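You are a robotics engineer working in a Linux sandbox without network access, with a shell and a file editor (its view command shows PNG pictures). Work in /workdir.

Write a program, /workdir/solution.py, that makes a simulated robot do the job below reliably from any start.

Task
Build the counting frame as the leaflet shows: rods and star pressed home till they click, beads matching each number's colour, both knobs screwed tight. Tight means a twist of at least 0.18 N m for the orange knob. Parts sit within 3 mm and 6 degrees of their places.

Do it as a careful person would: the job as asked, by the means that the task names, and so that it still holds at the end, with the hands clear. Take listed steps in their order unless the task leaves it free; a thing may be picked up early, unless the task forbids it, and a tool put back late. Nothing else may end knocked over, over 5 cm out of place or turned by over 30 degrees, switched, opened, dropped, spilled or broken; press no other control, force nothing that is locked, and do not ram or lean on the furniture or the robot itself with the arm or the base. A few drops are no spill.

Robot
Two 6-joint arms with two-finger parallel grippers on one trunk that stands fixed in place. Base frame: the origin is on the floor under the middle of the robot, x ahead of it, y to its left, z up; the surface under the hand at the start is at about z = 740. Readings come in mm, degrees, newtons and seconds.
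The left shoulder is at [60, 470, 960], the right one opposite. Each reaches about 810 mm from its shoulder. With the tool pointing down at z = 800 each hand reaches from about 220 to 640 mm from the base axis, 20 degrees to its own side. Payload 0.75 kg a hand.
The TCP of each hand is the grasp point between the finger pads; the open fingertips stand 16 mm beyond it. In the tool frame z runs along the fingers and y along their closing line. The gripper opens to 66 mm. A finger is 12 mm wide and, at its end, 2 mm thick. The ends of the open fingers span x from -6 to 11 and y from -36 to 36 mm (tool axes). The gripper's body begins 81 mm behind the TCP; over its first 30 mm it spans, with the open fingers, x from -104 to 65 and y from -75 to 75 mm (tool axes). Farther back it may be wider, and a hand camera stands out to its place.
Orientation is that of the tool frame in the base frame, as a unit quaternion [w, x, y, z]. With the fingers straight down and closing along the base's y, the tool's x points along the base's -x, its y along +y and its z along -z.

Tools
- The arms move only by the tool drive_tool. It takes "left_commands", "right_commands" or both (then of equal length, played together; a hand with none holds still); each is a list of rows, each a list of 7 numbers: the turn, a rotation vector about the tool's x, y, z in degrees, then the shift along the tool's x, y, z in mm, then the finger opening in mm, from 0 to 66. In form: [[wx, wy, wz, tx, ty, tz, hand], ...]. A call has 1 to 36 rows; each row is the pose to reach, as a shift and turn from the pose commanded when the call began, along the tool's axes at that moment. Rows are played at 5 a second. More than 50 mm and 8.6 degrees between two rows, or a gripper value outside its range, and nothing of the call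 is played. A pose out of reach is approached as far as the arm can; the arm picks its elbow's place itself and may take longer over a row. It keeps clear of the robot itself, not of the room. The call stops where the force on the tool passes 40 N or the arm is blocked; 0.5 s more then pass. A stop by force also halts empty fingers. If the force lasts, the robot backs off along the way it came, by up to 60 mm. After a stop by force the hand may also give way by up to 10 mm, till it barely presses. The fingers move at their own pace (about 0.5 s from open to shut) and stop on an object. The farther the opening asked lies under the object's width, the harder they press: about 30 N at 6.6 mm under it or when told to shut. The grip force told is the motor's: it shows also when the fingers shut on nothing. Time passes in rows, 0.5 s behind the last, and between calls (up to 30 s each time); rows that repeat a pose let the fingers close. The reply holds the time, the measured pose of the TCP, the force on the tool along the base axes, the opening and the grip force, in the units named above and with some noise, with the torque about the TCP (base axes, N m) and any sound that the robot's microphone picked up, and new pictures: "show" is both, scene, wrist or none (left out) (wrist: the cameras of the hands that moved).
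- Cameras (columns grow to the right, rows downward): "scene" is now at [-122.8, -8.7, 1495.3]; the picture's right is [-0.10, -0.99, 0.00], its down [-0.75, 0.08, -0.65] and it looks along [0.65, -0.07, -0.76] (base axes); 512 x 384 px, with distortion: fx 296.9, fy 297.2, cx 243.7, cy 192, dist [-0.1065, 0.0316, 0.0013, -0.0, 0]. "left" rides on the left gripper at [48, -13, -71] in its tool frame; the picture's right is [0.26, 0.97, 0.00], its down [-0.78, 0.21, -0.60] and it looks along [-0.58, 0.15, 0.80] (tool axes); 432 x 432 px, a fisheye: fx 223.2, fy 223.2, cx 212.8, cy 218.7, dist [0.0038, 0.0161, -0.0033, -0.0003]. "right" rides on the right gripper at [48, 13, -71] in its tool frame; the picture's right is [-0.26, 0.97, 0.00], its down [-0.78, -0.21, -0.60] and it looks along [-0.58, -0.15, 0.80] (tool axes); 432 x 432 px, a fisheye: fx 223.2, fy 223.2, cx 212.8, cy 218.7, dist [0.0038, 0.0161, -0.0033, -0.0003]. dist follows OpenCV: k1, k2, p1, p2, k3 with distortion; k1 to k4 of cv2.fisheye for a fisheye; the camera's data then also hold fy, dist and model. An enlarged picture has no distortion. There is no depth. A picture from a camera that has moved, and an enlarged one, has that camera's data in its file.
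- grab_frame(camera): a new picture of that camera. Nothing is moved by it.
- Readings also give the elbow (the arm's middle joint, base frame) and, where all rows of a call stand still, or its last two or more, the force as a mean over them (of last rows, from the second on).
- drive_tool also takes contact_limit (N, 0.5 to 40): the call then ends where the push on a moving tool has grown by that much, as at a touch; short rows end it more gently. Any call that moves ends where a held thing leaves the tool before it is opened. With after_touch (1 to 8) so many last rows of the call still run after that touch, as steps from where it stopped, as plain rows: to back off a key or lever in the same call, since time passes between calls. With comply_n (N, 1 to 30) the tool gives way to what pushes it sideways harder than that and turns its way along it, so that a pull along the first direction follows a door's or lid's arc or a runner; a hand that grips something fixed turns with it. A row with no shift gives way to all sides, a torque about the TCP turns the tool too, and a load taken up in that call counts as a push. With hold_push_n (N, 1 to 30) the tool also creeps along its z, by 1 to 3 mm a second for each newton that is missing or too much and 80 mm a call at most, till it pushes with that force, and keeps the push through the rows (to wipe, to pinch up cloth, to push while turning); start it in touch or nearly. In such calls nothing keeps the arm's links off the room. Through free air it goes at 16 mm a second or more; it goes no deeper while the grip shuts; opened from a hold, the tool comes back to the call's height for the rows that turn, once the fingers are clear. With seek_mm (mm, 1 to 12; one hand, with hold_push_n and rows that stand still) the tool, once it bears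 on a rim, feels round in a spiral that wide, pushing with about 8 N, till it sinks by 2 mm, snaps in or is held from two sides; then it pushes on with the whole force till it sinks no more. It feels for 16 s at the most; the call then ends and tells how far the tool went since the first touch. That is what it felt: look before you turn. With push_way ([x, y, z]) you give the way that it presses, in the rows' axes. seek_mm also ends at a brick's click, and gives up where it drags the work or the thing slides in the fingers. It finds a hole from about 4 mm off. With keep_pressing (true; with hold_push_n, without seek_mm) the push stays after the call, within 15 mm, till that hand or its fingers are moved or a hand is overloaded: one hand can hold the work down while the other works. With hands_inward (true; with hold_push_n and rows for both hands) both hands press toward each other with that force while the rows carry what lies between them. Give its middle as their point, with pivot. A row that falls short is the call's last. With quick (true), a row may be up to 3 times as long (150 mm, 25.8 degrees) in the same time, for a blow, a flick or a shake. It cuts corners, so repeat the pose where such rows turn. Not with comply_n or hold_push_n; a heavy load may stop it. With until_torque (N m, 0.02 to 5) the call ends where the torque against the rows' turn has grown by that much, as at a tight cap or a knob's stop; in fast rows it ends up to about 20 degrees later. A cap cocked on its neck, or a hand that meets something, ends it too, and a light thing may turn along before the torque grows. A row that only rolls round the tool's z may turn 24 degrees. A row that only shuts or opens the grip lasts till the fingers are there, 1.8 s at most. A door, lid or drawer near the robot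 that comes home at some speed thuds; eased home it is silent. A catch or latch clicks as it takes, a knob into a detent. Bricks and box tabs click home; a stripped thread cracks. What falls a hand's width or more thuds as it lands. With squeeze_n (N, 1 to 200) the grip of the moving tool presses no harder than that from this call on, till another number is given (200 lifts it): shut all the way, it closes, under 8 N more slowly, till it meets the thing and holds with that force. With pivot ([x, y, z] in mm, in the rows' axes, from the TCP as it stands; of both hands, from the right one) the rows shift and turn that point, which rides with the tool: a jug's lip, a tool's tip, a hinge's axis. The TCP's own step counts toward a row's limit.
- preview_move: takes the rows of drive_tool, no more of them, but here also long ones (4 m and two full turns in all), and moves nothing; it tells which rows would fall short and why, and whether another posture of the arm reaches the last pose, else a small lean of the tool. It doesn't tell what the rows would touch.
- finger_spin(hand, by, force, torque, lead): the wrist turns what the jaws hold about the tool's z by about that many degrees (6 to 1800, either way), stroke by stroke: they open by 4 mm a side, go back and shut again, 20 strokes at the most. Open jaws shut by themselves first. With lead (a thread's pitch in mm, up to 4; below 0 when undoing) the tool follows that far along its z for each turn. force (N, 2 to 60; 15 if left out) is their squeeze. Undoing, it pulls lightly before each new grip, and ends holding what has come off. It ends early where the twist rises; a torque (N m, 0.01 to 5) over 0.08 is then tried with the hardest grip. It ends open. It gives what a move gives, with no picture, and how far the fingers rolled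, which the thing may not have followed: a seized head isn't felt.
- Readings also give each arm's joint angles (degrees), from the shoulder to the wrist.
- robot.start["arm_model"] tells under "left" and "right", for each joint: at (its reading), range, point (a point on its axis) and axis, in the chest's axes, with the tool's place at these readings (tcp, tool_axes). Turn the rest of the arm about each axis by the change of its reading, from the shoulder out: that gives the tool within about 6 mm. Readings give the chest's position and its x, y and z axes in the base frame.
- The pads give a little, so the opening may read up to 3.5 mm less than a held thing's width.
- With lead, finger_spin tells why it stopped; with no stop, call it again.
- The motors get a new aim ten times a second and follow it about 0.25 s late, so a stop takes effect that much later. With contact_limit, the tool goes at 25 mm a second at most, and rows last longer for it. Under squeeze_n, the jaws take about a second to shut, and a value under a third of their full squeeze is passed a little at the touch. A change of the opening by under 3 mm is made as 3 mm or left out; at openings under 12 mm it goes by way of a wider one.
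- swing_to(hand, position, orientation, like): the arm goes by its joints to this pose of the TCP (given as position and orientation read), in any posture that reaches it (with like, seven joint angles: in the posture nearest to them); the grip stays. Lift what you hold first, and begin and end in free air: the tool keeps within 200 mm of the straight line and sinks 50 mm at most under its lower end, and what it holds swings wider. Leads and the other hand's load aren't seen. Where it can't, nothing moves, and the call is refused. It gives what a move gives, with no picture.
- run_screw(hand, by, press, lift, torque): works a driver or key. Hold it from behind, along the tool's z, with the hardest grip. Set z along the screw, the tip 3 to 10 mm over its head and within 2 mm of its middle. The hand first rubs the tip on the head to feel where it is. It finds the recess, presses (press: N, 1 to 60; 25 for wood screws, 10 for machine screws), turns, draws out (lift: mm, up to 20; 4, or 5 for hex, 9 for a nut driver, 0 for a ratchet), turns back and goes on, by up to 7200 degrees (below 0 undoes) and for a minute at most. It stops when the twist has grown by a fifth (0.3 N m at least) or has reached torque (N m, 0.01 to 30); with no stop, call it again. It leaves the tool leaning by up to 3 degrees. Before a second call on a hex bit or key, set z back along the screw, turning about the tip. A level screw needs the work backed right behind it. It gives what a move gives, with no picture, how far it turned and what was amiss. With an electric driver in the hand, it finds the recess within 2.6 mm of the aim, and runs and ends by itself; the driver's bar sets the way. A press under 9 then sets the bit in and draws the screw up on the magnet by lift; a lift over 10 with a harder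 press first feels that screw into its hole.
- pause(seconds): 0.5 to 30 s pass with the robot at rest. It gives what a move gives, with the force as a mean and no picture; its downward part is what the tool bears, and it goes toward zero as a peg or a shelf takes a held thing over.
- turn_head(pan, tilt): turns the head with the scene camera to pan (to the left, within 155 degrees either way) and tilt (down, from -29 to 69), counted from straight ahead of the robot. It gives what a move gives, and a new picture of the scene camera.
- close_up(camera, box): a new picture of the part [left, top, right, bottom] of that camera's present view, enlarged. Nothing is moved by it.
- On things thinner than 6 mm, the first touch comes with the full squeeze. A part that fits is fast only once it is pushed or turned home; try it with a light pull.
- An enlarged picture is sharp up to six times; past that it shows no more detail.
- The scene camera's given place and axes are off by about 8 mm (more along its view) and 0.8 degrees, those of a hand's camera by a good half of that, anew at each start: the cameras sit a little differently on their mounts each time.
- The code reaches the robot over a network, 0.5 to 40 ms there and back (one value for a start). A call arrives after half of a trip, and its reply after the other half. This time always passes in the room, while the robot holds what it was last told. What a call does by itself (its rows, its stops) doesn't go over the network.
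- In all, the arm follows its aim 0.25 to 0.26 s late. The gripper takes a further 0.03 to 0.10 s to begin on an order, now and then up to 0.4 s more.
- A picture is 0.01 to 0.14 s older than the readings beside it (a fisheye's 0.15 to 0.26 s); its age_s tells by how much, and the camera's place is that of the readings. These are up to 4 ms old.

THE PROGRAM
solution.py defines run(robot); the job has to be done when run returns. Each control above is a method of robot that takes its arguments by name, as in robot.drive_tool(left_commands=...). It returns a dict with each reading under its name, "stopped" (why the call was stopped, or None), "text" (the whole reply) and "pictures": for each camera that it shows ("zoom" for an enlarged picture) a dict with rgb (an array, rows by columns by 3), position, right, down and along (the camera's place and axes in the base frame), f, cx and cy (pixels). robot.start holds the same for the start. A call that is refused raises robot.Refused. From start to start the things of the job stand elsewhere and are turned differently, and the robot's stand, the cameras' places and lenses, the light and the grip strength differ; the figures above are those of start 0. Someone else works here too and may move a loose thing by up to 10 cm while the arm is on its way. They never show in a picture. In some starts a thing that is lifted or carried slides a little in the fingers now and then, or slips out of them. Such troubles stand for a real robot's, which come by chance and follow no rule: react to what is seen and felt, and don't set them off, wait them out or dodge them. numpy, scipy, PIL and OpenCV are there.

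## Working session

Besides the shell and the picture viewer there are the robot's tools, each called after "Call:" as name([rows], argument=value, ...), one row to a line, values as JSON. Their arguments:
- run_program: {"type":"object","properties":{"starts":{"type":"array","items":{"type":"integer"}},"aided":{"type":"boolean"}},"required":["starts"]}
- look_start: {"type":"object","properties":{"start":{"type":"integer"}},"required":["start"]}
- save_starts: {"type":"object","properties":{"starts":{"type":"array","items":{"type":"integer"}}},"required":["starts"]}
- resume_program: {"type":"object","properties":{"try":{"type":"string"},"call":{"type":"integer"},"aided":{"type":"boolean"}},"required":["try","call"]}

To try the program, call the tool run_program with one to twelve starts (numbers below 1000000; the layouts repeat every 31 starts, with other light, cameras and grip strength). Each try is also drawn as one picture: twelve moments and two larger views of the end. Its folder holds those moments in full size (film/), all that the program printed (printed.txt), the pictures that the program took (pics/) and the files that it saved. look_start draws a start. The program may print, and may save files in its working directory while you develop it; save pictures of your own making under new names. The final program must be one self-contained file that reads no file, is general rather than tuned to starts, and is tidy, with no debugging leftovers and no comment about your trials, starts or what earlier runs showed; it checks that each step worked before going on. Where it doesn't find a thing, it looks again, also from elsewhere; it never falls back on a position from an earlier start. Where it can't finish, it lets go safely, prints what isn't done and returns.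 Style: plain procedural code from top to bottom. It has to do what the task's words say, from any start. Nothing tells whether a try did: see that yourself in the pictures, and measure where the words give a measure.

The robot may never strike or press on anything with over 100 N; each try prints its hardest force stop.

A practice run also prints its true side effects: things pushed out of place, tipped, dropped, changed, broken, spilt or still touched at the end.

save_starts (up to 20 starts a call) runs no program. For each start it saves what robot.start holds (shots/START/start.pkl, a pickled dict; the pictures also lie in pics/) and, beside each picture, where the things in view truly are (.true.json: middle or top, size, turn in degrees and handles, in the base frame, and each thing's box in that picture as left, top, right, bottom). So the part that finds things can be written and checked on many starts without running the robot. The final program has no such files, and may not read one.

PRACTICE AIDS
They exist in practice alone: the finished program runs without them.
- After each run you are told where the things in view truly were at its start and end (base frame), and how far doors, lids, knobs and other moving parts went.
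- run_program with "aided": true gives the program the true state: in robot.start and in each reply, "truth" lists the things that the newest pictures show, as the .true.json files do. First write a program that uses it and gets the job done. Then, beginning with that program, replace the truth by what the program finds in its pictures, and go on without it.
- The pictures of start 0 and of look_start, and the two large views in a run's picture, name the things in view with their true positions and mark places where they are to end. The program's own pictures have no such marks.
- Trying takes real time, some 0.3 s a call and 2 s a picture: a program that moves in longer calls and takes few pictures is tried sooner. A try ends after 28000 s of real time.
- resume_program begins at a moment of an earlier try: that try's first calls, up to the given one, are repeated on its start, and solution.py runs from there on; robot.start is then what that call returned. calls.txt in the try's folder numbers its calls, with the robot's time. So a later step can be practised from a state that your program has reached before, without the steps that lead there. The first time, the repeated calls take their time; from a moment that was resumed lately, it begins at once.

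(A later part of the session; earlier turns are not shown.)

```bash
cd /workdir && cat src/j_pick.py
```

```text
# ---------------------------------------------------------------- picking up

# The height on the part at which it is pinched, how far along the fingers that lies, and its width there.
PINCH = {'rod': (48.0, 3.0, 8.0), 'rail': (1.5, 10.0, 28.0), 'knob': (3.5, 10.0, 28.0), 'star': (1.5, 11.0, 44.0),
         **dict.fromkeys(COLOURS, (2.5, 10.0, 30.0))}
SPIN_STEP = {'rail': 180, 'star': 72}
TILTS = (0, 10, 20, 30, 40, 50, -40, -50)
FINGERTIP = np.array([1.0, 0.0, 16.0])
FLIP = frame(np.zeros(3), turn([0, 180, 0]))


def hold_of(kind, spin, tilt, along=0.0, back=0.0):
    """The tool's pose in the frame of a part that it pinches."""
    height, depth, _ = PINCH[kind]
    axes = tool_axes(spin, tilt)
    return frame([along, 0, height] - (depth + back) * axes[:, 2], axes)


def holds_of(part, tilt):
    """The ways to pinch a part with this tilt of the tool against its axis, in groups that are alike
    for what follows, each with what it costs."""
    if part.kind == 'rail':
        return [([hold_of('rail', spin, tilt, along, back)], (along / 20) ** 2 + back / 2)
                for spin in (0, 180) for along in (0, -20, 20, -50, 50) for back in (0, 4.5)]
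    if part.kind == 'star':
        return [([shifted(hold_of('star', point + side, tilt), 4.0 * level(point))], 0)
                for point in range(0, 360, 72) for side in (90, -90)]
    if abs(part.pose[2, 2]) > 0.75:
        return [([hold_of(part.kind, spin, tilt) for spin in range(0, 360, 15)], 0)]
    return [([hold_of(part.kind, bearing(part.pose[2, :2]) + 180 * (tilt > 0), tilt)], 0)]


def best_pose(job, arm, poses, opening, cloud, rise):
    """The best of these working poses by the room in the joints and round the hand, with its mark."""
    best, boxes = (-np.inf, None), hand_boxes(opening)
    marked = [(ease(arm, [pose, shifted(pose, UP * rise)]), pose) for pose in poses if pose[2, 2] < -0.5]
    for mark, pose in sorted(marked, key=lambda pair: -pair[0]):
        if mark > best[0]:
            room = min(clearance(pose, boxes, cloud), clearance(shifted(pose, UP * 15), boxes, cloud),
                       lowest(pose, boxes) - job.table + 4)
            best = max(best, (mark + 0.25 * min(room - 8, 0) + 2.5 * min(room - 2, 0), pose), key=lambda pair: pair[0])
    return best


def spun(target, kind):
    """The poses of a part that are as good as the target, given its symmetry."""
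    return [target @ frame(np.zeros(3), yaw=spin) for spin in range(0, 360, SPIN_STEP.get(kind, 15))]


def plan_from_above(job, arm, part):
    """A plan for taking the rail or a fallen rod crosswise beside its middle, whichever way up it lies."""
    if part.kind == 'rail':
        aside, depth, opening = 26 * part.pose[:3, 0], np.abs(part.pose[2, 1:3]) @ [RADII['rail'], 6] - 4, 44.0
    else:
        aside, depth, opening = 20 * part.pose[:3, 2], 1.0, 22.0
    tools = [frame(part.pose[:3, 3] + side * aside - UP * depth, tool_axes(bearing(-side * aside) + spin, tilt)) @ frame(-FINGERTIP)
             for side in (-1, 1) for spin, tilt in ((180, 0), (0, 0), (0, 15), (0, 30))]
    mark, tool = best_pose(job, arm, tools, opening, obstacles(job, part), 45)
    return Record(mark=mark - 6, arm=arm, part=part, pose=part.pose, tool=tool, opening=opening)


def plan_pick(job, arm, part, target, tilts):
    """The best way to take a part such that it can be brought to the target too."""
    if part.kind == 'rod' and not upright(part):
        return plan_from_above(job, arm, part)
    cloud, width, best = obstacles(job, part), PINCH[part.kind][2], Record(mark=-np.inf)
    turned = [] if upright(part) or part.kind in ('knob', 'rail') else [part.pose @ FLIP]
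    for pose, tilt, gap in itertools.product([part.pose] + turned, tilts, (18.0, 9.0)):
        for group, cost in holds_of(Record(kind=part.kind, pose=pose), tilt):
            cost += min(abs(tilt), 50) / 25 + (18 - gap) / 6
            if 6 - cost > best.mark:
                mark, tool = best_pose(job, arm, [pose @ hold for hold in group], width + gap, cloud, 45)
                if mark + 3 - cost > best.mark:
                    mark += best_pose(job, arm, [goal @ group[0] for goal in spun(target, part.kind)], width + 8, cloud, 35)[0] - cost
                    if mark > best.mark:
                        best = Record(mark=mark, arm=arm, part=part, pose=pose, tool=tool, opening=width + gap)
    return best


def look_at_rod(job, arm, rod):
    """A standing or fallen rod as the hand's camera finds it near its noted place, or None."""
    view = look(job, arm, carry(rod.pose, [[0, 0, 63], [0, 0, -10 if upright(rod) else -63]]), 24)
    if upright(rod):
        hidden, spread, poses = (-70, -25), [2, 2, 1.5, 0.7, 0.7, 0.1], [rod.pose]
        moves = grid(np.arange(-18, 18.1, 0.75), np.arange(-18, 18.1, 0.75), [-1.5, 0, 1.5])
    else:
        hidden, spread, heading = (99, 99), [2, 2, 1.5, 2, 2, 2], bearing(rod.pose[:3, 2])
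        flat = rod.pose[:3, 3] - UP * 63 * abs(rod.pose[2, 2])
        poses = [lying(flat + UP * 63 * np.sin(np.radians(abs(slope))), heading + more) @ frame(np.zeros(3), turn([0, slope, 0]))
                 for more in (0, -2, 2, -4, 4, -6, 6) for slope in (0, -5, 5, -10, 10, -16, 16)]
        moves = grid(range(-18, 19, 2), range(-15, 16), [-3, 2]) @ turn(UP * heading).T
    pose, plainness = plainest_rod(view, poses, moves, hidden)
    seen = fitted([view], 'rod', pose, spread, (1.5, 1, 1), 60.0 * upright(rod), hidden)
    log('look rod plain', plainness, 'support', seen.support, seen.count, 'step', step_between(rod.pose, seen.pose))
    return seen if plainness > 0.36 and seen.support > 0.55 else None


def look_at_part(job, arm, part):
    """The part as the hand's camera finds it at or near its noted place, or None."""
    kind, guesses = part.kind, [part.pose]
    if kind == 'rod':
        return look_at_rod(job, arm, part)
    view = look(job, arm, carry(part.pose, grid([-80, 80] if kind == 'rail' else [0], [0], [0])), RADII[kind] + 14)
    if kind == 'rail':
        spread = [6, 6, 4, 8, 8, 3]
        guesses += [shifted(part.pose, 6 * level(angle)) for angle in range(0, 360, 60)]
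    elif abs(part.pose[2, 2]) > 0.75:
        spread = [6, 6, 2.5, 3, 3, 8 if kind == 'star' else 0.1]
        if kind == 'knob' and on_its_head(view, part.pose[:3, 3]) == upright(part):
            guesses = [part.pose @ FLIP]
    else:
        spread = [6, 6, 2.5, 6, 6, 12]
        guesses += [stepped(part.pose, np.array([0, 0, 0, 0, 0, angle])) for angle in (-40, -20, 20, 40, 180)]
    seen = best_of(fitted([view], kind, guess, spread, (7, 4, 2.5, 1.5, 1, 1)) for guess in guesses)
    log('look', kind, 'support', seen.support, seen.count, 'step', step_between(part.pose, seen.pose))
    return seen if seen.support > 0.45 and seen.count > 25 else None


def holding(arm):
    return arm.load is not None and abs(arm.width + 1.3 - arm.load.width) < (2.6 if arm.load.kind in ('rod', 'rail') else 7)


def swung_grip(load, angle):
    """The grip on a load that has swung about the fingers' closing line."""
    pinch = frame(UP * PINCH[load.kind][1])
    return pinch @ frame(np.zeros(3), turn([0, angle, 0])) @ inverse(pinch) @ load.grip


def rod_in_hand(view, load):
    """The grip, swung and slid, at which both flanks and the end of a rod's tip stand out best, being warmer or
    brighter than the ground, and its upper end shows as a dark disc."""
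    shades, best = np.log(view.image + 25) * 100, (-np.inf, None)
    moves = grid(np.arange(-1.5, 1.6, 0.5), np.arange(-18, 18.1, 0.75)) @ [[0, 1, 0], load.grip[:3, 2]]
    for angle in np.arange(-20, 20.1, 0.4):
        pose = swung_grip(load, angle)
        outlines = tip_shape(carry(inverse(pose), view.pose[:3, 3]))[0][:2], ring(UP * 63, 2.8, 24)
        shown = [outline_pixels(view, pose, *outline, moves) for outline in outlines]
        tip, disc = (contrast(shades, pixels, 2 * across) for pixels, _, across in shown)
        edge = np.minimum(2.5 * length(tip), 50) + np.clip(np.maximum(4 * (tip[..., 2] - tip[..., 0]), -tip[..., 0]), -50, 50)
        pieces = np.digitize(outlines[0][1][:, 2], [-0.9, 0.9])
        marks = [edge[:, pieces == piece].sum(1) / max(np.sum(pieces == piece), 1) for piece in range(3)]
        scores = (np.mean(marks, 0) + np.min(marks, 0)) / 2 + np.clip(2 * disc.mean(-1), -7, 24).mean(1)
        scores -= 0.4 * length(moves) + 0.15 * abs(angle)
        best = max(best, (scores.max(), shifted(pose, moves[scores.argmax()])), key=lambda pair: pair[0])
    return best[1]


def look_at_held_rod(job, arm):
    """Measures how a rod sits in the hand. Its tip hardly shows against wood, so it is held over the dark platform."""
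    load = arm.load
    poses = [goal @ inverse(load.grip) for goal in spun(frame([120, arm.sign * 110, PLATFORM_TOP + 93]), 'rod')]
    travel(job, arm, max(poses, key=lambda pose: ease(arm, [pose]) + 2 * pose[1, 1]))
    ends = [carry(swung_grip(load, angle), UP * height) for angle, height in ((0, 70), (-20, -63), (20, -63))]
    view = look(job, arm, carry(arm.tool, ends), 14)
    view.pose = inverse(arm.tool) @ view.pose
    seen = fitted([view], 'tip', rod_in_hand(view, load), [0.2, 0.5, 0.2, 0.7, 1, 0.7], (1.5, 1, 1), PINCH['rod'][0])
    log('load rod plain support', seen.support, seen.count, 'step', step_between(load.grip, seen.pose), 'pinch', carry(inverse(seen.pose), UP * 3))
    if not holding(arm) or seen.support < 0.5:
        raise Mishap('the rod is not seen in the hand')
    load.grip = seen.pose


def look_at_load(job, arm):
    """Measures how any other part sits in the hand, where it may have slid or swung. Gives the view, in the tool's frame."""
    load, kind, fits = arm.load, arm.load.kind, []
    extent, spread = [-125, -75, 75, 125] if kind == 'rail' else [0], [4, 1.5, 4, 1, 3, 3 if kind in SPIN_STEP else 1]
    view = look(job, arm, carry(arm.tool @ load.grip, grid(extent, [0], [0])), RADII[kind] + 12)
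    view.pose = inverse(arm.tool) @ view.pose
    for angle, slide in itertools.product((0, 5, -5, 10, -10, 18, -18), (0, 6, -6)):
        seen = fitted([view], kind, shifted(swung_grip(load, angle), UP * slide), spread, (5, 3, 2, 1.5, 1, 1))
        fits.append((seen, 0.005 * abs(angle) + 0.01 * abs(slide)))
        if fits[0][0].support > 0.55:
            break
    seen = max(fits, key=lambda pair: pair[0].support - pair[1])[0]
    log('load', kind, 'support', seen.support, seen.count, len(fits), 'step', step_between(load.grip, seen.pose), 'grip', seen.pose[:3, 3])
    if not holding(arm) or seen.count < 15:
        raise Mishap(f'the {kind} is not seen in the hand')
    load.grip = seen.pose
    return view


def grasp(arm, part, pose):
    """Shuts the fingers on a part, with the tool at about this pose, and makes sure that they hold it."""
    opening = arm.opening
    set_grip(arm, SHUT)
    grip = inverse(arm.tool) @ part.pose
    width = np.abs(grip[1, 1:3]) @ [2 * RADII['rail'], HEIGHTS['rail']] if part.kind == 'rail' else PINCH[part.kind][2]
    arm.load = Record(kind=part.kind, grip=shifted(grip, [0, (inverse(pose) @ part.pose - grip)[1, 3], 0]), width=width, tries=0)
    log('grip', arm.width, width, step_between(pose, arm.tool), arm.reply[arm.side + '_grasp_force'])
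    if not holding(arm):
        let_go(arm, opening, 0.0)
        line(arm, arm.tool @ frame(-45 * UP), speed=10.0)
        raise Mishap(f'the fingers missed the {part.kind}')


def pick(job, plan):
    """Takes a part and lifts it. Tells whether it did: a part that lies otherwise than noted needs a new plan."""
    arm, kind = plan.arm, plan.part.kind
    log('PICK', kind, arm.side, plan.mark, plan.opening, joints_for(arm, plan.tool), 'tilt', np.degrees(np.arccos(min(-plan.tool[2, 2], 1))), plan.pose[:3, 3])
    make_way(job, arm)
    travel(job, arm, shifted(plan.tool, UP * 45), plan.opening)
    seen = look_at_part(job, arm, Record(kind=kind, pose=plan.pose))
    if seen is None:
        job.phantoms.append(plan.part)
        raise Mishap(f'the {kind} is not where it was')
    if length(step_between(plan.pose, seen.pose)[3:]) > (7 if kind == 'rail' else 15):
        plan.part.pose = seen.pose
        return False
    pose = seen.pose @ inverse(plan.pose) @ plan.tool
    settle(arm, pose, UP * PINCH[kind][1], 0.7 if kind == 'knob' else 1.8, rise=35.0)
    if kind == 'rod' and not upright(seen):
        line(arm, shifted(arm.tool, -7 * UP), speed=2.0)
    grasp(arm, seen, pose)
    job.loose = [other for other in job.loose if other is not plan.part]
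    lift(arm, 42.0)
    return True


def put_down(job, arm, place):
    """Sets the held part down at a pose on the table or, where the grip doesn't allow that, as it hangs."""
    load = arm.load
    mark, pose = best_pose(job, arm, [goal @ inverse(load.grip) for goal in spun(place, load.kind)], arm.width + 10, obstacles(job), 35)
    if mark < -30:
        pose = frame(place[:3, 3], tool_axes(bearing(place[:3, 3] - arm.shoulder), 10))
        pose = shifted(pose, UP * (job.table + 1 - lowest(pose, hand_boxes(arm.width, load))))
    travel(job, arm, shifted(pose, UP * 35))
    line(arm, shifted(pose, UP * 10), shifted(pose, -UP), speed=4.0)
    job.loose.append(Record(kind=load.kind, pose=frame((arm.tool @ load.grip)[:3, 3], (pose @ load.grip)[:3, :3]), support=1.0))
    let_go(arm, PINCH[load.kind][2] + 12)


def move_part(job, plan, place):
    if pick(job, plan):
        look_at_load(job, plan.arm)
        put_down(job, plan.arm, place)


def resting_places(job, part, arm, standing):
    """Free places on the table from which this arm takes a part easily, upright or on its side."""
    cloud, places = np.vstack([obstacles(job, part), job.lane]), []
    for spot in grid(range(250, 520, 30), range(-330, 331, 30), [job.table]):
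        heading = bearing(spot - arm.shoulder)
        for yaw in (heading, 90) if part.kind == 'rail' else (heading,):
            if standing:
                place = frame(spot + UP * HEIGHTS[part.kind] / 2, yaw=yaw)
            else:
                place = lying(spot + UP * RADII[part.kind], yaw + 90 * arm.sign)
            body = placed(place, BALLS[part.kind][::3])
            if 330 - 40 * (yaw == 90) < length(spot[:2] - arm.shoulder[:2]) < 550 and body[:, 0].min() > PLATFORM_EDGE + 45:
                places += [place] * bool(np.min(length(body[:, None, :2] - cloud[:, :2]) - cloud[:, 3]) > 32)
    return places


def plan_relay(job, part, target):
    """A plan for laying a part elsewhere or another way up, such that it can then be brought to the target."""
    last, first = nearest_arm(job, target[:3, 3]), nearest_arm(job, part.pose[:3, 3])
    best, spot, cloud = Record(mark=-np.inf), None, obstacles(job, part)
    for standing in [True] if part.kind == 'rail' else [True, False]:
        places = resting_places(job, part, last if standing else first, standing)
        places.sort(key=lambda place: abs(length(place[:2, 3] - first.shoulder[:2]) - 480))
        if standing:
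            holds = [hold for group, _ in holds_of(Record(kind=part.kind, pose=np.eye(4)), 0) for hold in group]
            places = (place for place in places
                      if best_pose(job, last, [place @ hold for hold in holds], PINCH[part.kind][2] + 18, cloud, 45)[0] > 2)
        for place in itertools.islice(places, 5):
            plan = plan_pick(job, first, part, place, TILTS if standing else (90, 60, 120, 135, -90, -60, -135))
            if plan.mark > best.mark:
                best, spot = plan, place
        if best.mark > -6:
            break
    return best, spot


def hand_over(job, giver):
    """Passes the rail or a rod in the air to the other hand, which takes it squarely from the far side. Gives that arm."""
    taker, kind = other_arm(job, giver), giver.load.kind
    grip = giver.load.grip @ FLIP if inverse(giver.load.grip)[2, 3] > 0 else giver.load.grip
    if kind == 'rail':
        leans, spins, along = (50, 70, 90), (0, 180), 0 if abs(grip[0, 3]) > 20 else -np.copysign(26, inverse(grip)[0, 3])
    else:
        leans, spins, along = (20, 35), range(0, 360, 30), 0
    poses = [frame([360, 0, job.table + height], turn([taker.sign * -lean, 0, 0]) @ turn(UP * spin))
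             for height in (320, 450) for lean in leans for spin in spins]
    pose, hold = max(itertools.product(poses, [hold_of(kind, spin, 0, along) for spin in spins]),
                     key=lambda pair: ease(giver, [pair[0] @ inverse(grip)]) + ease(taker, [pair[0] @ pair[1]]))
    log('HAND OVER', giver.side, pose[:3, 3], pose[:3, 2], joints_for(giver, pose @ inverse(grip)), joints_for(taker, pose @ hold))
    retire(job, taker)
    travel(job, giver, pose @ inverse(grip))
    job.loose.append(Record(kind=kind, pose=giver.tool @ grip))
    travel(job, taker, giver.tool @ grip @ hold @ frame(-60 * UP), PINCH[kind][2] + 22)
    seen = look_at_part(job, taker, job.loose.pop())
    if seen is None:
        raise Mishap(f'the {kind} is not seen in the hand')
    line(taker, seen.pose @ hold, speed=6.0)
    grasp(taker, seen, seen.pose @ hold)
    let_go(giver, PINCH[kind][2] + 22, 0.0)
    line(giver, giver.tool @ frame(-70 * UP), speed=10.0)
    retire(job, giver)
    return taker


def held_right(job, arm):
    """Whether a rod is held by its end, and the rail squarely from its peg's side."""
    if arm.load.kind == 'rail':
        return abs(arm.load.grip[1, 1]) > 0.95 and peg_shows(look_at_load(job, arm), arm.load.grip)
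    return arm.load.kind != 'rod' or abs(inverse(arm.load.grip)[2, 3]) > 34


def fetch(job, kind, target):
    """Takes a part of this kind such that it can be brought to the target, by way of the table if need be. Gives the arm."""
    for _ in range(8):
        parts = [part for part in job.loose if part.kind == kind]
        if not parts:
            raise Mishap(f'no loose {kind} is to be seen')
        plans = [plan_pick(job, arm, part, target, (0,) if kind == 'knob' else TILTS)
                 for part in parts for arm in (job.left, job.right) if length(part.pose[:2, 3] - arm.shoulder[:2]) < 780]
        plan = max(plans + [Record(mark=-np.inf)], key=lambda plan: plan.mark)
        nearest = min(parts, key=lambda part: part.pose[0, 3])
        relay, spot = plan_relay(job, nearest, target) if plan.mark < -2 and kind != 'rod' else (plan, None)
        if kind == 'rail' and max(plan.mark, relay.mark) < -12:
            plan = max([plan] + [plan_from_above(job, arm, parts[0]) for arm in (job.left, job.right)], key=lambda plan: plan.mark)
        log('plans', kind, plan.mark, relay.mark, None if spot is None else spot[:3, 3])
        if max(plan.mark, relay.mark) < -25:
            job.phantoms += parts
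            raise Mishap(f'no hand can take the {kind} as it lies')
        if relay.mark - 4 > plan.mark:
            move_part(job, relay, spot)
        elif pick(job, plan):
            return plan.arm
    raise Mishap(f'the {kind} could not be taken')
```

```bash
cd /workdir && cat src/m_job.py src/z_run.py src/l_fasten.py src/h_hand.py
```

```text
# ---------------------------------------------------------------- the job

STEPS = [(f'rod {number + 1}', 'rod', frame(hole + UP * (ROD_TOP - 63))) for number, hole in enumerate(HOLES)]
STEPS += [(f'{colour} bead {layer + 1}', colour, frame(hole + UP * (9 + 18 * layer)))
          for number, (colour, hole) in enumerate(zip(COLOURS, HOLES)) for layer in range(number + 1)]
STEPS += [('the top rail', 'rail', frame(POSTS.mean(0) + UP * (RAIL_TOP - 6)))]
STEPS += [(f'knob {number + 1}', 'knob', frame(post + UP * (RAIL_TOP + 11))) for number, post in enumerate(POSTS)]
STEPS += [('the star', 'star', frame(POSTS.mean(0) + UP * (RAIL_TOP + 6.5), yaw=90))]


def carrier(job):
    return next((arm for arm in (job.left, job.right) if arm.load), None)


def take_stock(job, kind):
    """Backs the hands off, and finds the base and the loose parts anew. A part that keeps failing is set down for a new grip."""
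    back_off(job)
    before = job.placements[-1][:2]
    find_base(job)
    survey(job)
    if astray(job.placements[-1]) > 70 and not railed(job) and length(job.placements[-1][:2] - before) > 15:
        bring_base(job)
    if carrier(job) and carrier(job).load.tries > 1:
        empty_hands(job)
    if not carrier(job) and not any(part.kind == kind for part in job.loose):
        search(job, kind)


def install(job, kind, seat):
    """Fetches a part, puts it on its seat and makes it fast. After a mishap it looks round and takes the work up again."""
    arm, shaken = None, False
    job.left.clicked = job.right.clicked = False
    for _ in range(16):
        try:
            if shaken:
                take_stock(job, kind)
            if carrier(job) or (arm is None and any(part.kind == kind for part in job.loose)):
                arm = carrier(job) or fetch(job, kind, job.base @ first_touch(kind, seat))
                put_on(job, arm, seat)
            elif arm is None:
                arm = nearest_arm(job, (job.base @ seat)[:3, 3])
            loose = len(job.loose)
            if made_fast(job, arm, kind, seat):
                return
            arm, shaken = None, len(job.loose) == loose
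            log('NOT THERE', kind)
        except Mishap as mishap:
            print(f'At the {kind}: {mishap}.')
            log('MISHAP', mishap)
            shaken = True
    raise Stuck(f'the {kind} could not be put in place')


def empty_hands(job):
    """Sets down what a hand still holds, and takes both hands away."""
    for arm in (job.left, job.right):
        if holding(arm):
            places = resting_places(job, arm.load, arm, True)
            if not places:
                raise Stuck(f'there is no room to set the {arm.load.kind} down')
            put_down(job, arm, min(places, key=lambda place: length(place[:2, 3] - arm.tool[:2, 3])))
        retire(job, arm)


def clear_lane(job, width):
    """Lays aside the parts that lie where the base is to be drawn."""
    for _ in range(4):
        part = next((part for part in job.loose if in_lane(job, part, width)), None)
        if part is None:
            return
        try:
            plan, spot = plan_relay(job, part, part.pose)
            log('lane', part.kind, plan.mark, None if spot is None else spot[:3, 3])
            if plan.mark < -6:
                return
            move_part(job, plan, spot)
        except Mishap as mishap:
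            print(f'While making room: {mishap}.')
            log('MISHAP', mishap)
            back_off(job)
        empty_hands(job)
        survey(job)


def set_up_base(job):
    """Makes room for the base and draws it near. If it doesn't get there, more room is made."""
    for width in (115, 165):
        survey(job)
        clear_lane(job, width)
        if bring_base(job):
            job.lane = LANE[:0]
            return
    raise Stuck('the base could not be brought within reach')


def build(job):
    learn_errors(job)
    set_up_base(job)
    refine_errors(job)
    survey(job)
    job.earlier = head_views(job)
    assemble(job)


def assemble(job):
    for _, kind, seat in STEPS[len(job.built):]:
        checkpoint(job, STEPS[len(job.built)][0].replace(' ', '_'))
        install(job, kind, seat)
        job.built.append(Record(kind=kind, pose=seat))
        job.empty_holes = job.empty_holes[1:]


def run(robot):
    """Builds the frame. Whatever stops the work, the hands are emptied and taken away."""
    job = new_job(robot)
    for action in (build, empty_hands):
        try:
            action(job)
        except Exception as trouble:
            print(f'Stopped: {trouble}.')
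    missing = [name for name, _, _ in STEPS[len(job.built):]]
    print('Not done: ' + ', '.join(missing) + '.' if missing else 'The counting frame is built.')


# ---------------------------------------------------------------- making fast and checking

TIGHT = 0.18


def go_over(job, arm, kind, seat, height, opening):
    """Hovers over the place at this height on a seat, as upright as may be. Gives the pose with
    the fingertips on that place, and the base's pose as measured."""
    make_way(job, arm)
    place, cloud, plans = carry(job.base @ seat, UP * height), obstacles(job), []
    for tilt in (0, 10, 20, 30, 40):
        mark, pose = best_pose(job, arm, [frame(place - axes @ FINGERTIP, axes) for axes in pinches(arm, place, tilt)], 4.0, cloud, 35)
        plans.append((mark - tilt / 10, pose))
    pose = max(plans, key=lambda plan: plan[0])[1]
    return pose, approach(job, arm, kind, seat, pose, opening)


def off_seat(seen, base, seat):
    """The step from its seat to where a part is seen, with the turn taken as the least that its symmetry allows."""
    return min((step_between(pose, seen.pose) for pose in spun(base @ seat, seen.kind)), key=lambda step: length(step[3:]))


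def press_on_top(job, kind, seat):
    """Presses a rod or the star home with the shut fingertips. Tells whether it was on its seat."""
    arm = nearest_arm(job, (job.base @ seat)[:3, 3])
    pose, base = go_over(job, arm, kind, seat, HEIGHTS[kind] / 2 + 1.5, 30.0)
    top = carry(pose, FINGERTIP)
    seen = look_at_part(job, arm, Record(kind=kind, pose=base @ shifted(seat, 1.5 * UP)))
    if seen is None:
        return False
    if kind == 'star' and (abs(off_seat(seen, base, seat)[5]) > 4 or length(off_seat(seen, base, seat)[:3]) > 6):
        job.loose.append(seen)
        return False
    aside, home = ((carry(place, UP * HEIGHTS[kind] / 2) - top) * [1, 1, 0] for place in (seen.pose, base @ seat))
    log('on top', arm.side, aside, home, np.degrees(np.arccos(min(-pose[2, 2], 1))))
    set_grip(arm, 2.0)
    for _ in range(3):
        correction = settle(arm, shifted(pose, aside + UP * 5), FINGERTIP, 1.0, rise=25.0)
        come_down(arm, shifted(pose, aside - UP * 5), FINGERTIP, correction, 14.0)
        press_home(arm, shifted(pose, home - 2 * UP), FINGERTIP, (10, 17, 23, 28, 33, 38))
        slipped = sunk(arm, pose, FINGERTIP) > 5
        let_go(arm, 2.0, 30.0)
        if arm.clicked:
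            return True
        if slipped:
            raise Mishap(f'the fingers slipped off the {kind}')
    print(f'The {kind} bears a firm push on its seat, but no click was heard.')
    return True


def twist_felt(arm, steps):
    """The mean twist against the last joint while that turns on by small steps."""
    twists = []
    for _ in range(steps):
        roll(arm, commanded(arm)[5] + 4.0)
        twists.append(-np.dot(arm.reply[arm.side + '_moment'], arm.tool[:3, 2]))
    log('twists', np.array(twists))
    return np.mean(twists[1:])


def grip_knob(job, arm, knob, angle):
    """Looks at the knob on its stud and grips it in line with the tool, with the last joint at this angle.
    Gives the knob as seen."""
    roll(arm, angle)
    seen = look_at_part(job, arm, knob)
    if seen is None:
        raise Mishap('the knob is not where it was')
    height, depth, _ = PINCH['knob']
    pose = frame(seen.pose[:3, 3] + UP * (height + depth), tool_axes(yaw_of(arm.tool) + 180))
    miss = carry(pose, UP * depth) - carry(arm.tool, UP * depth)
    if length(miss[:2]) > 1.2 or abs(miss[2]) > 2.5:
        settle(arm, pose, UP * depth, 0.9, rise=max(-miss[2], 8.0))
    set_grip(arm, SHUT)
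    log('knob grip', arm.width, miss, carry(pose, UP * depth) - carry(arm.tool, UP * depth))
    if not 22 < arm.width < 31:
        let_go(arm, 40.0)
        raise Mishap('the fingers missed the knob')
    return seen


def screw_tight(job, seat):
    """Turns the knob on its stud, stroke by stroke, till it is down and tight. Tells whether it was on its thread."""
    knob = Record(kind='knob', pose=job.base @ shifted(seat, 5 * UP))
    arm = nearest_arm(job, knob.pose[:3, 3])
    if length(arm.tool[:3, 3] - knob.pose[:3, 3]) > 30:
        base = go_over(job, arm, 'knob', seat, 17.0, 40.0)[1]
        knob = look_at_part(job, arm, Record(kind='knob', pose=base @ shifted(seat, 3 * UP)))
        if knob is None:
            return False
        step = off_seat(knob, base, seat)
        log('knob off', step)
        if length(step[:2]) > 3.5 or step[2] > 9.5:
            job.loose.append(knob)
            return False
    met, twists = False, []
    for _ in range(12):
        if met:
            roll(arm, -60.0)
            friction = twist_felt(arm, 4)
        knob = grip_knob(job, arm, knob, commanded(arm)[5] if met else -STROKE)
        height = knob.pose[2, 3] - (job.base @ seat)[2, 3]
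        log('knob height', height, met)
        if met:
            twists.append(twist_felt(arm, 7) - friction)
            log('TWIST', twists[-1], friction)
            if height < 2.5 and (twists[-1] > TIGHT * 1.1 or np.sum(np.array(twists) > 0.1) == 3):
                let_go(arm, 40.0)
                if max(twists) < TIGHT:
                    print(f'A knob turns no further with this grip, at a twist of about {max(twists):.2f} N m.')
                return True
        if height > 9.5 or len(twists) > 3:
            break
        met = roll(arm, STROKE, until_torque=0.1) or height < 0.3
        let_go(arm, 40.0, 0.0)
    let_go(arm, 40.0)
    raise Mishap('a knob does not screw down')


def bead_seated(job, arm, kind, seat):
    """Whether the bead's paint shows on the far side of its top, where no lower bead is seen."""
    place = (job.base @ seat)[:3, 3]
    base = look_at_frame(job, arm, seat) if length(arm.tool[:2, 3] - place[:2]) < 60 else None
    if base is None:
        base = go_over(job, arm, kind, seat, STUD_TOP - seat[2, 3], 40.0)[1]
    view = look(job, arm, place, 26)
    away = bearing(place - view.pose[:3, 3])
    rim = [[carry(base @ seat, UP * 8.5) + 11.3 * level(away + side * angle) for angle in range(30, 76, 5)] for side in (-1, 1)]
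    log('seated', kind, painted(sample(view.image, project(view, np.array(rim))), kind, 0.65).mean())
    return painted(sample(view.image, project(view, np.array(rim))), kind, 0.65).mean() > 0.6


def rail_seated(job, arm, seat):
    """Whether the rail lies on the posts. One that hangs on the studs counts as loose again."""
    base = go_over(job, arm, 'rail', seat, 15.0, 40.0)[1]
    seen = look_at_part(job, arm, Record(kind='rail', pose=base @ seat))
    seen = seen or look_at_part(job, arm, Record(kind='rail', pose=base @ first_touch('rail', seat)))
    if seen is None:
        return False
    step = off_seat(seen, base, seat)
    log('rail off', step)
    if length(step[:3]) + POSTS[1, 0] * np.radians(length(np.cross(step[3:], base[:3, 0]))) < 3.5:
        return True
    job.loose.append(seen)
    return False


def made_fast(job, arm, kind, seat):
    """Does what is left to do for a part on its seat. Tells whether it is there and finished."""
    if kind in ('rod', 'star'):
        return job.left.clicked or job.right.clicked or press_on_top(job, kind, seat)
    if kind == 'knob':
        return screw_tight(job, seat)
    return rail_seated(job, arm, seat) if kind == 'rail' else bead_seated(job, arm, kind, seat)


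# ---------------------------------------------------------------- moving among things

FINGER_BOXES = np.array([[[-7, 0, 4], [9, 4, 16]], [[-11, 0, -20], [13, 9, 4]],
                         [[-18, 0, -48], [18, 16, -20]], [[-26, 0, -81], [26, 25, -48]]], float)
BODY_BOXES = np.array([[[34, -26, -100], [63, 26, -58]], [[-45, -75, -112], [65, 75, -81]],
                       [[-104, -30, -140], [-45, 30, -88]], [[-55, -55, -260], [65, 55, -112]]], float)
CORNERS = grid([0, 1], [0, 1], [0, 1])


def hand_boxes(opening, load=None):
    """The hand and what it holds, as the low and high corners of boxes in the tool's frame."""
    finger = FINGER_BOXES + [0, opening / 2, 0]
    boxes = [finger, np.sort(finger * [1, -1, 1], 1), BODY_BOXES]
    if load:
        cloud = placed(load.grip, BALLS[load.kind][::2])
        boxes.append(np.stack([cloud[:, :3] - cloud[:, 3:], cloud[:, :3] + cloud[:, 3:]], 1))
    return np.vstack(boxes)


def clearance(pose, boxes, cloud):
    """How far the hand at this pose stays from the obstacles and from the robot's platform."""
    local = carry(inverse(pose), cloud[:, :3])
    near = np.all((local > boxes[:, 0].min(0) - 40) & (local < boxes[:, 1].max(0) + 40), 1)
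    outside = np.maximum(np.maximum(boxes[:, 0] - local[near, None], local[near, None] - boxes[:, 1]), 0)
    corners = carry(pose, boxes[:, None, 0] + CORNERS * (boxes[:, None, 1] - boxes[:, None, 0]))
    platform = np.maximum(corners[..., 0] - PLATFORM_EDGE, corners[..., 2] - PLATFORM_TOP).min()
    return min(np.min(length(outside) - cloud[near, 3:], initial=30.0), platform)


def lowest(pose, boxes):
    return carry(pose, boxes[:, None, 0] + CORNERS * (boxes[:, None, 1] - boxes[:, None, 0]))[..., 2].min()


def raised(arm, pose, height):
    """The joints for this pose lifted to a height, and drawn in as far as the arm's reach asks."""
    inward = level(bearing(arm.shoulder - pose[:3, 3]))
    for back in range(0, 200, 15):
        joints = joints_for(arm, shifted(pose, UP * max(height - pose[2, 3], 0) + inward * back))
        if joints[2] > JOINT_RANGE[2, 0] or height <= pose[2, 3]:
            break
    return joints


def between(start, end, stride=3.5):
    count = int(np.max(np.abs(end - start) * [1, 1, 1, 0.6, 0.6, 0.5]) / stride) + 1
    return list(np.linspace(start, end, count + 1)[1:])


def travel(job, arm, goal, opening=None):
    """Goes to a pose in free air by the lowest way that is clear of everything."""
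    if arm.adrift:
        swing(arm, arm.tool)
    cloud, boxes = obstacles(job), hand_boxes(arm.width if arm.load else max(arm.width, opening or 0), arm.load)

    def tightness(start, end):
        postures = between(start, end, 1.5)
        rooms = [min(clearance(pose, boxes, cloud), lowest(pose, boxes) - job.table - 8) for pose in true_tool(arm, np.array(postures))]
        return np.sum(np.maximum(18 - np.array(rooms), 0) ** 2) + 100 * max(-4 - min(map(room_of, postures)), 0)

    ways = []
    for height in np.arange(min(arm.tool[2, 3], goal[2, 3]), job.table + 380, 25):
        stops = [arm.joints, raised(arm, arm.tool, height), raised(arm, goal, height), joints_for(arm, goal)]
        costs = [tightness(start, end) for start, end in zip(stops, stops[1:])]
        ways.append((sum(costs), height, stops))
        if costs[1] < 10:
            break
    stops = min(ways, key=lambda way: way[:2])[2]
    log('   way', [(int(c), int(h)) for c, h, _ in ways])
    path = [joints for start, end in zip(stops, stops[1:]) if np.abs(end - start).max() > 0.05 for joints in between(start, end)]
    follow(arm, path or stops[-1:], opening)


def retire(job, arm):
    """Takes a hand out of the other's way and out of the head's view. A load is kept low and crosswise."""
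    if arm.tool[1, 3] * arm.sign < 380 or arm.tool[0, 3] > 300:
        pose = frame([270, arm.sign * 430, TABLE + 210], tool_axes(90 * np.sign(-arm.joints[5]))) if arm.load else parked(arm)
        travel(job, arm, pose)
        swing(arm, pose)


def other_arm(job, arm):
    return job.right if arm is job.left else job.left


def make_way(job, arm):
    retire(job, other_arm(job, arm))


def nearest_arm(job, place):
    return min(job.left, job.right, key=lambda arm: length(place[:2] - arm.shoulder[:2]))


def lift(arm, rise, speed=10.0):
    follow(arm, [raised(arm, arm.tool, arm.tool[2, 3] + height) for height in np.linspace(0, rise, int(rise / speed) + 2)[1:]])


def commanded(arm):
    return backward(arm, arm.command)


def press(arm, pose, point, force, rows=8):
    """Presses down with a point of the tool's frame, harder row by row, while the tool heads for the pose."""
    joints = joints_for(arm, pose)
    lead = np.degrees(jacobian(arm, joints, carry(pose, point))[2]) * -force / 1000 / STIFFNESS
    start, end = commanded(arm), rest_command(arm, joints) + lead + 0.5 * droop(arm, joints)[1] * np.eye(6)[1]
    return play(arm, [*np.linspace(start, end, rows + 1)[1:], end, end])


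def come_down(arm, goal, point, correction, rise=10.0, speed=4.0):
    """Comes straight down to a pose, aiming beside it by a step about a point of the tool's frame. Gives the step that is missed."""
    tip = frame(point)
    aim = shifted(stepped(goal @ tip, correction) @ inverse(tip), 1.2 * level(bearing(goal[:3, 3] - arm.shoulder)) - 0.8 * UP)
    line(arm, shifted(aim, UP * rise), aim, speed=speed)
    return step_between(arm.tool @ tip, goal @ tip) * [1, 1, 1, 0, 0, 1]


def settle(arm, goal, point, tolerance, span=0.0, rise=10.0):
    """Comes down to a pose till that is exact, and gives the correction for the joints' friction.
    The span is how far the held thing stands out from the point."""
    correction, short = np.zeros(6), 0
    for gain in (0.7, 0.5, 0.4, 0.4):
        miss = come_down(arm, goal, point, correction, rise, max(rise / 5, 4.0))
        log('   settle', miss)
        short += miss[2] < -7
        if short == 2 or miss[2] < -16:
            raise Mishap(f'the {arm.side} hand came down on something')
        correction, rise = correction + gain * np.clip(miss, -6, 6), 10.0
        if length(miss[:2]) + span * abs(np.radians(miss[5])) < tolerance and abs(miss[2]) < 2.0:
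            break
    return correction


def set_grip(arm, opening):
    play(arm, [commanded(arm)] * 2, opening)


def let_go(arm, opening, rise=45.0):
    """Opens the fingers with the arm at ease, and lifts the hand off."""
    play(arm, [rest_command(arm, arm.joints)] * 2)
    set_grip(arm, opening)
    arm.load = None
    if rise:
        lift(arm, rise)


def pinches(arm, place, tilt):
    """Tool axes with a level closing line and this tilt, from all sides that the arm may come from."""
    swivels = range(-150, 151, 15) if tilt == 0 else range(-90, 91, 15)
    return [tool_axes(bearing(place - arm.shoulder) + swivel, tilt) for swivel in swivels]


def ease(arm, poses):
    """A mark for how well the arm's joints manage these poses; it falls steeply near their limits."""
    joints = np.array([joints_for(arm, pose) for pose in poses])
    room = min(map(room_of, joints))
    return min(room, 12) / 4 + 3 * min(room - 2, 0) - np.abs(joints[:, 3]).max() / 50 - np.abs(joints[:, 5]).max() / 150
```

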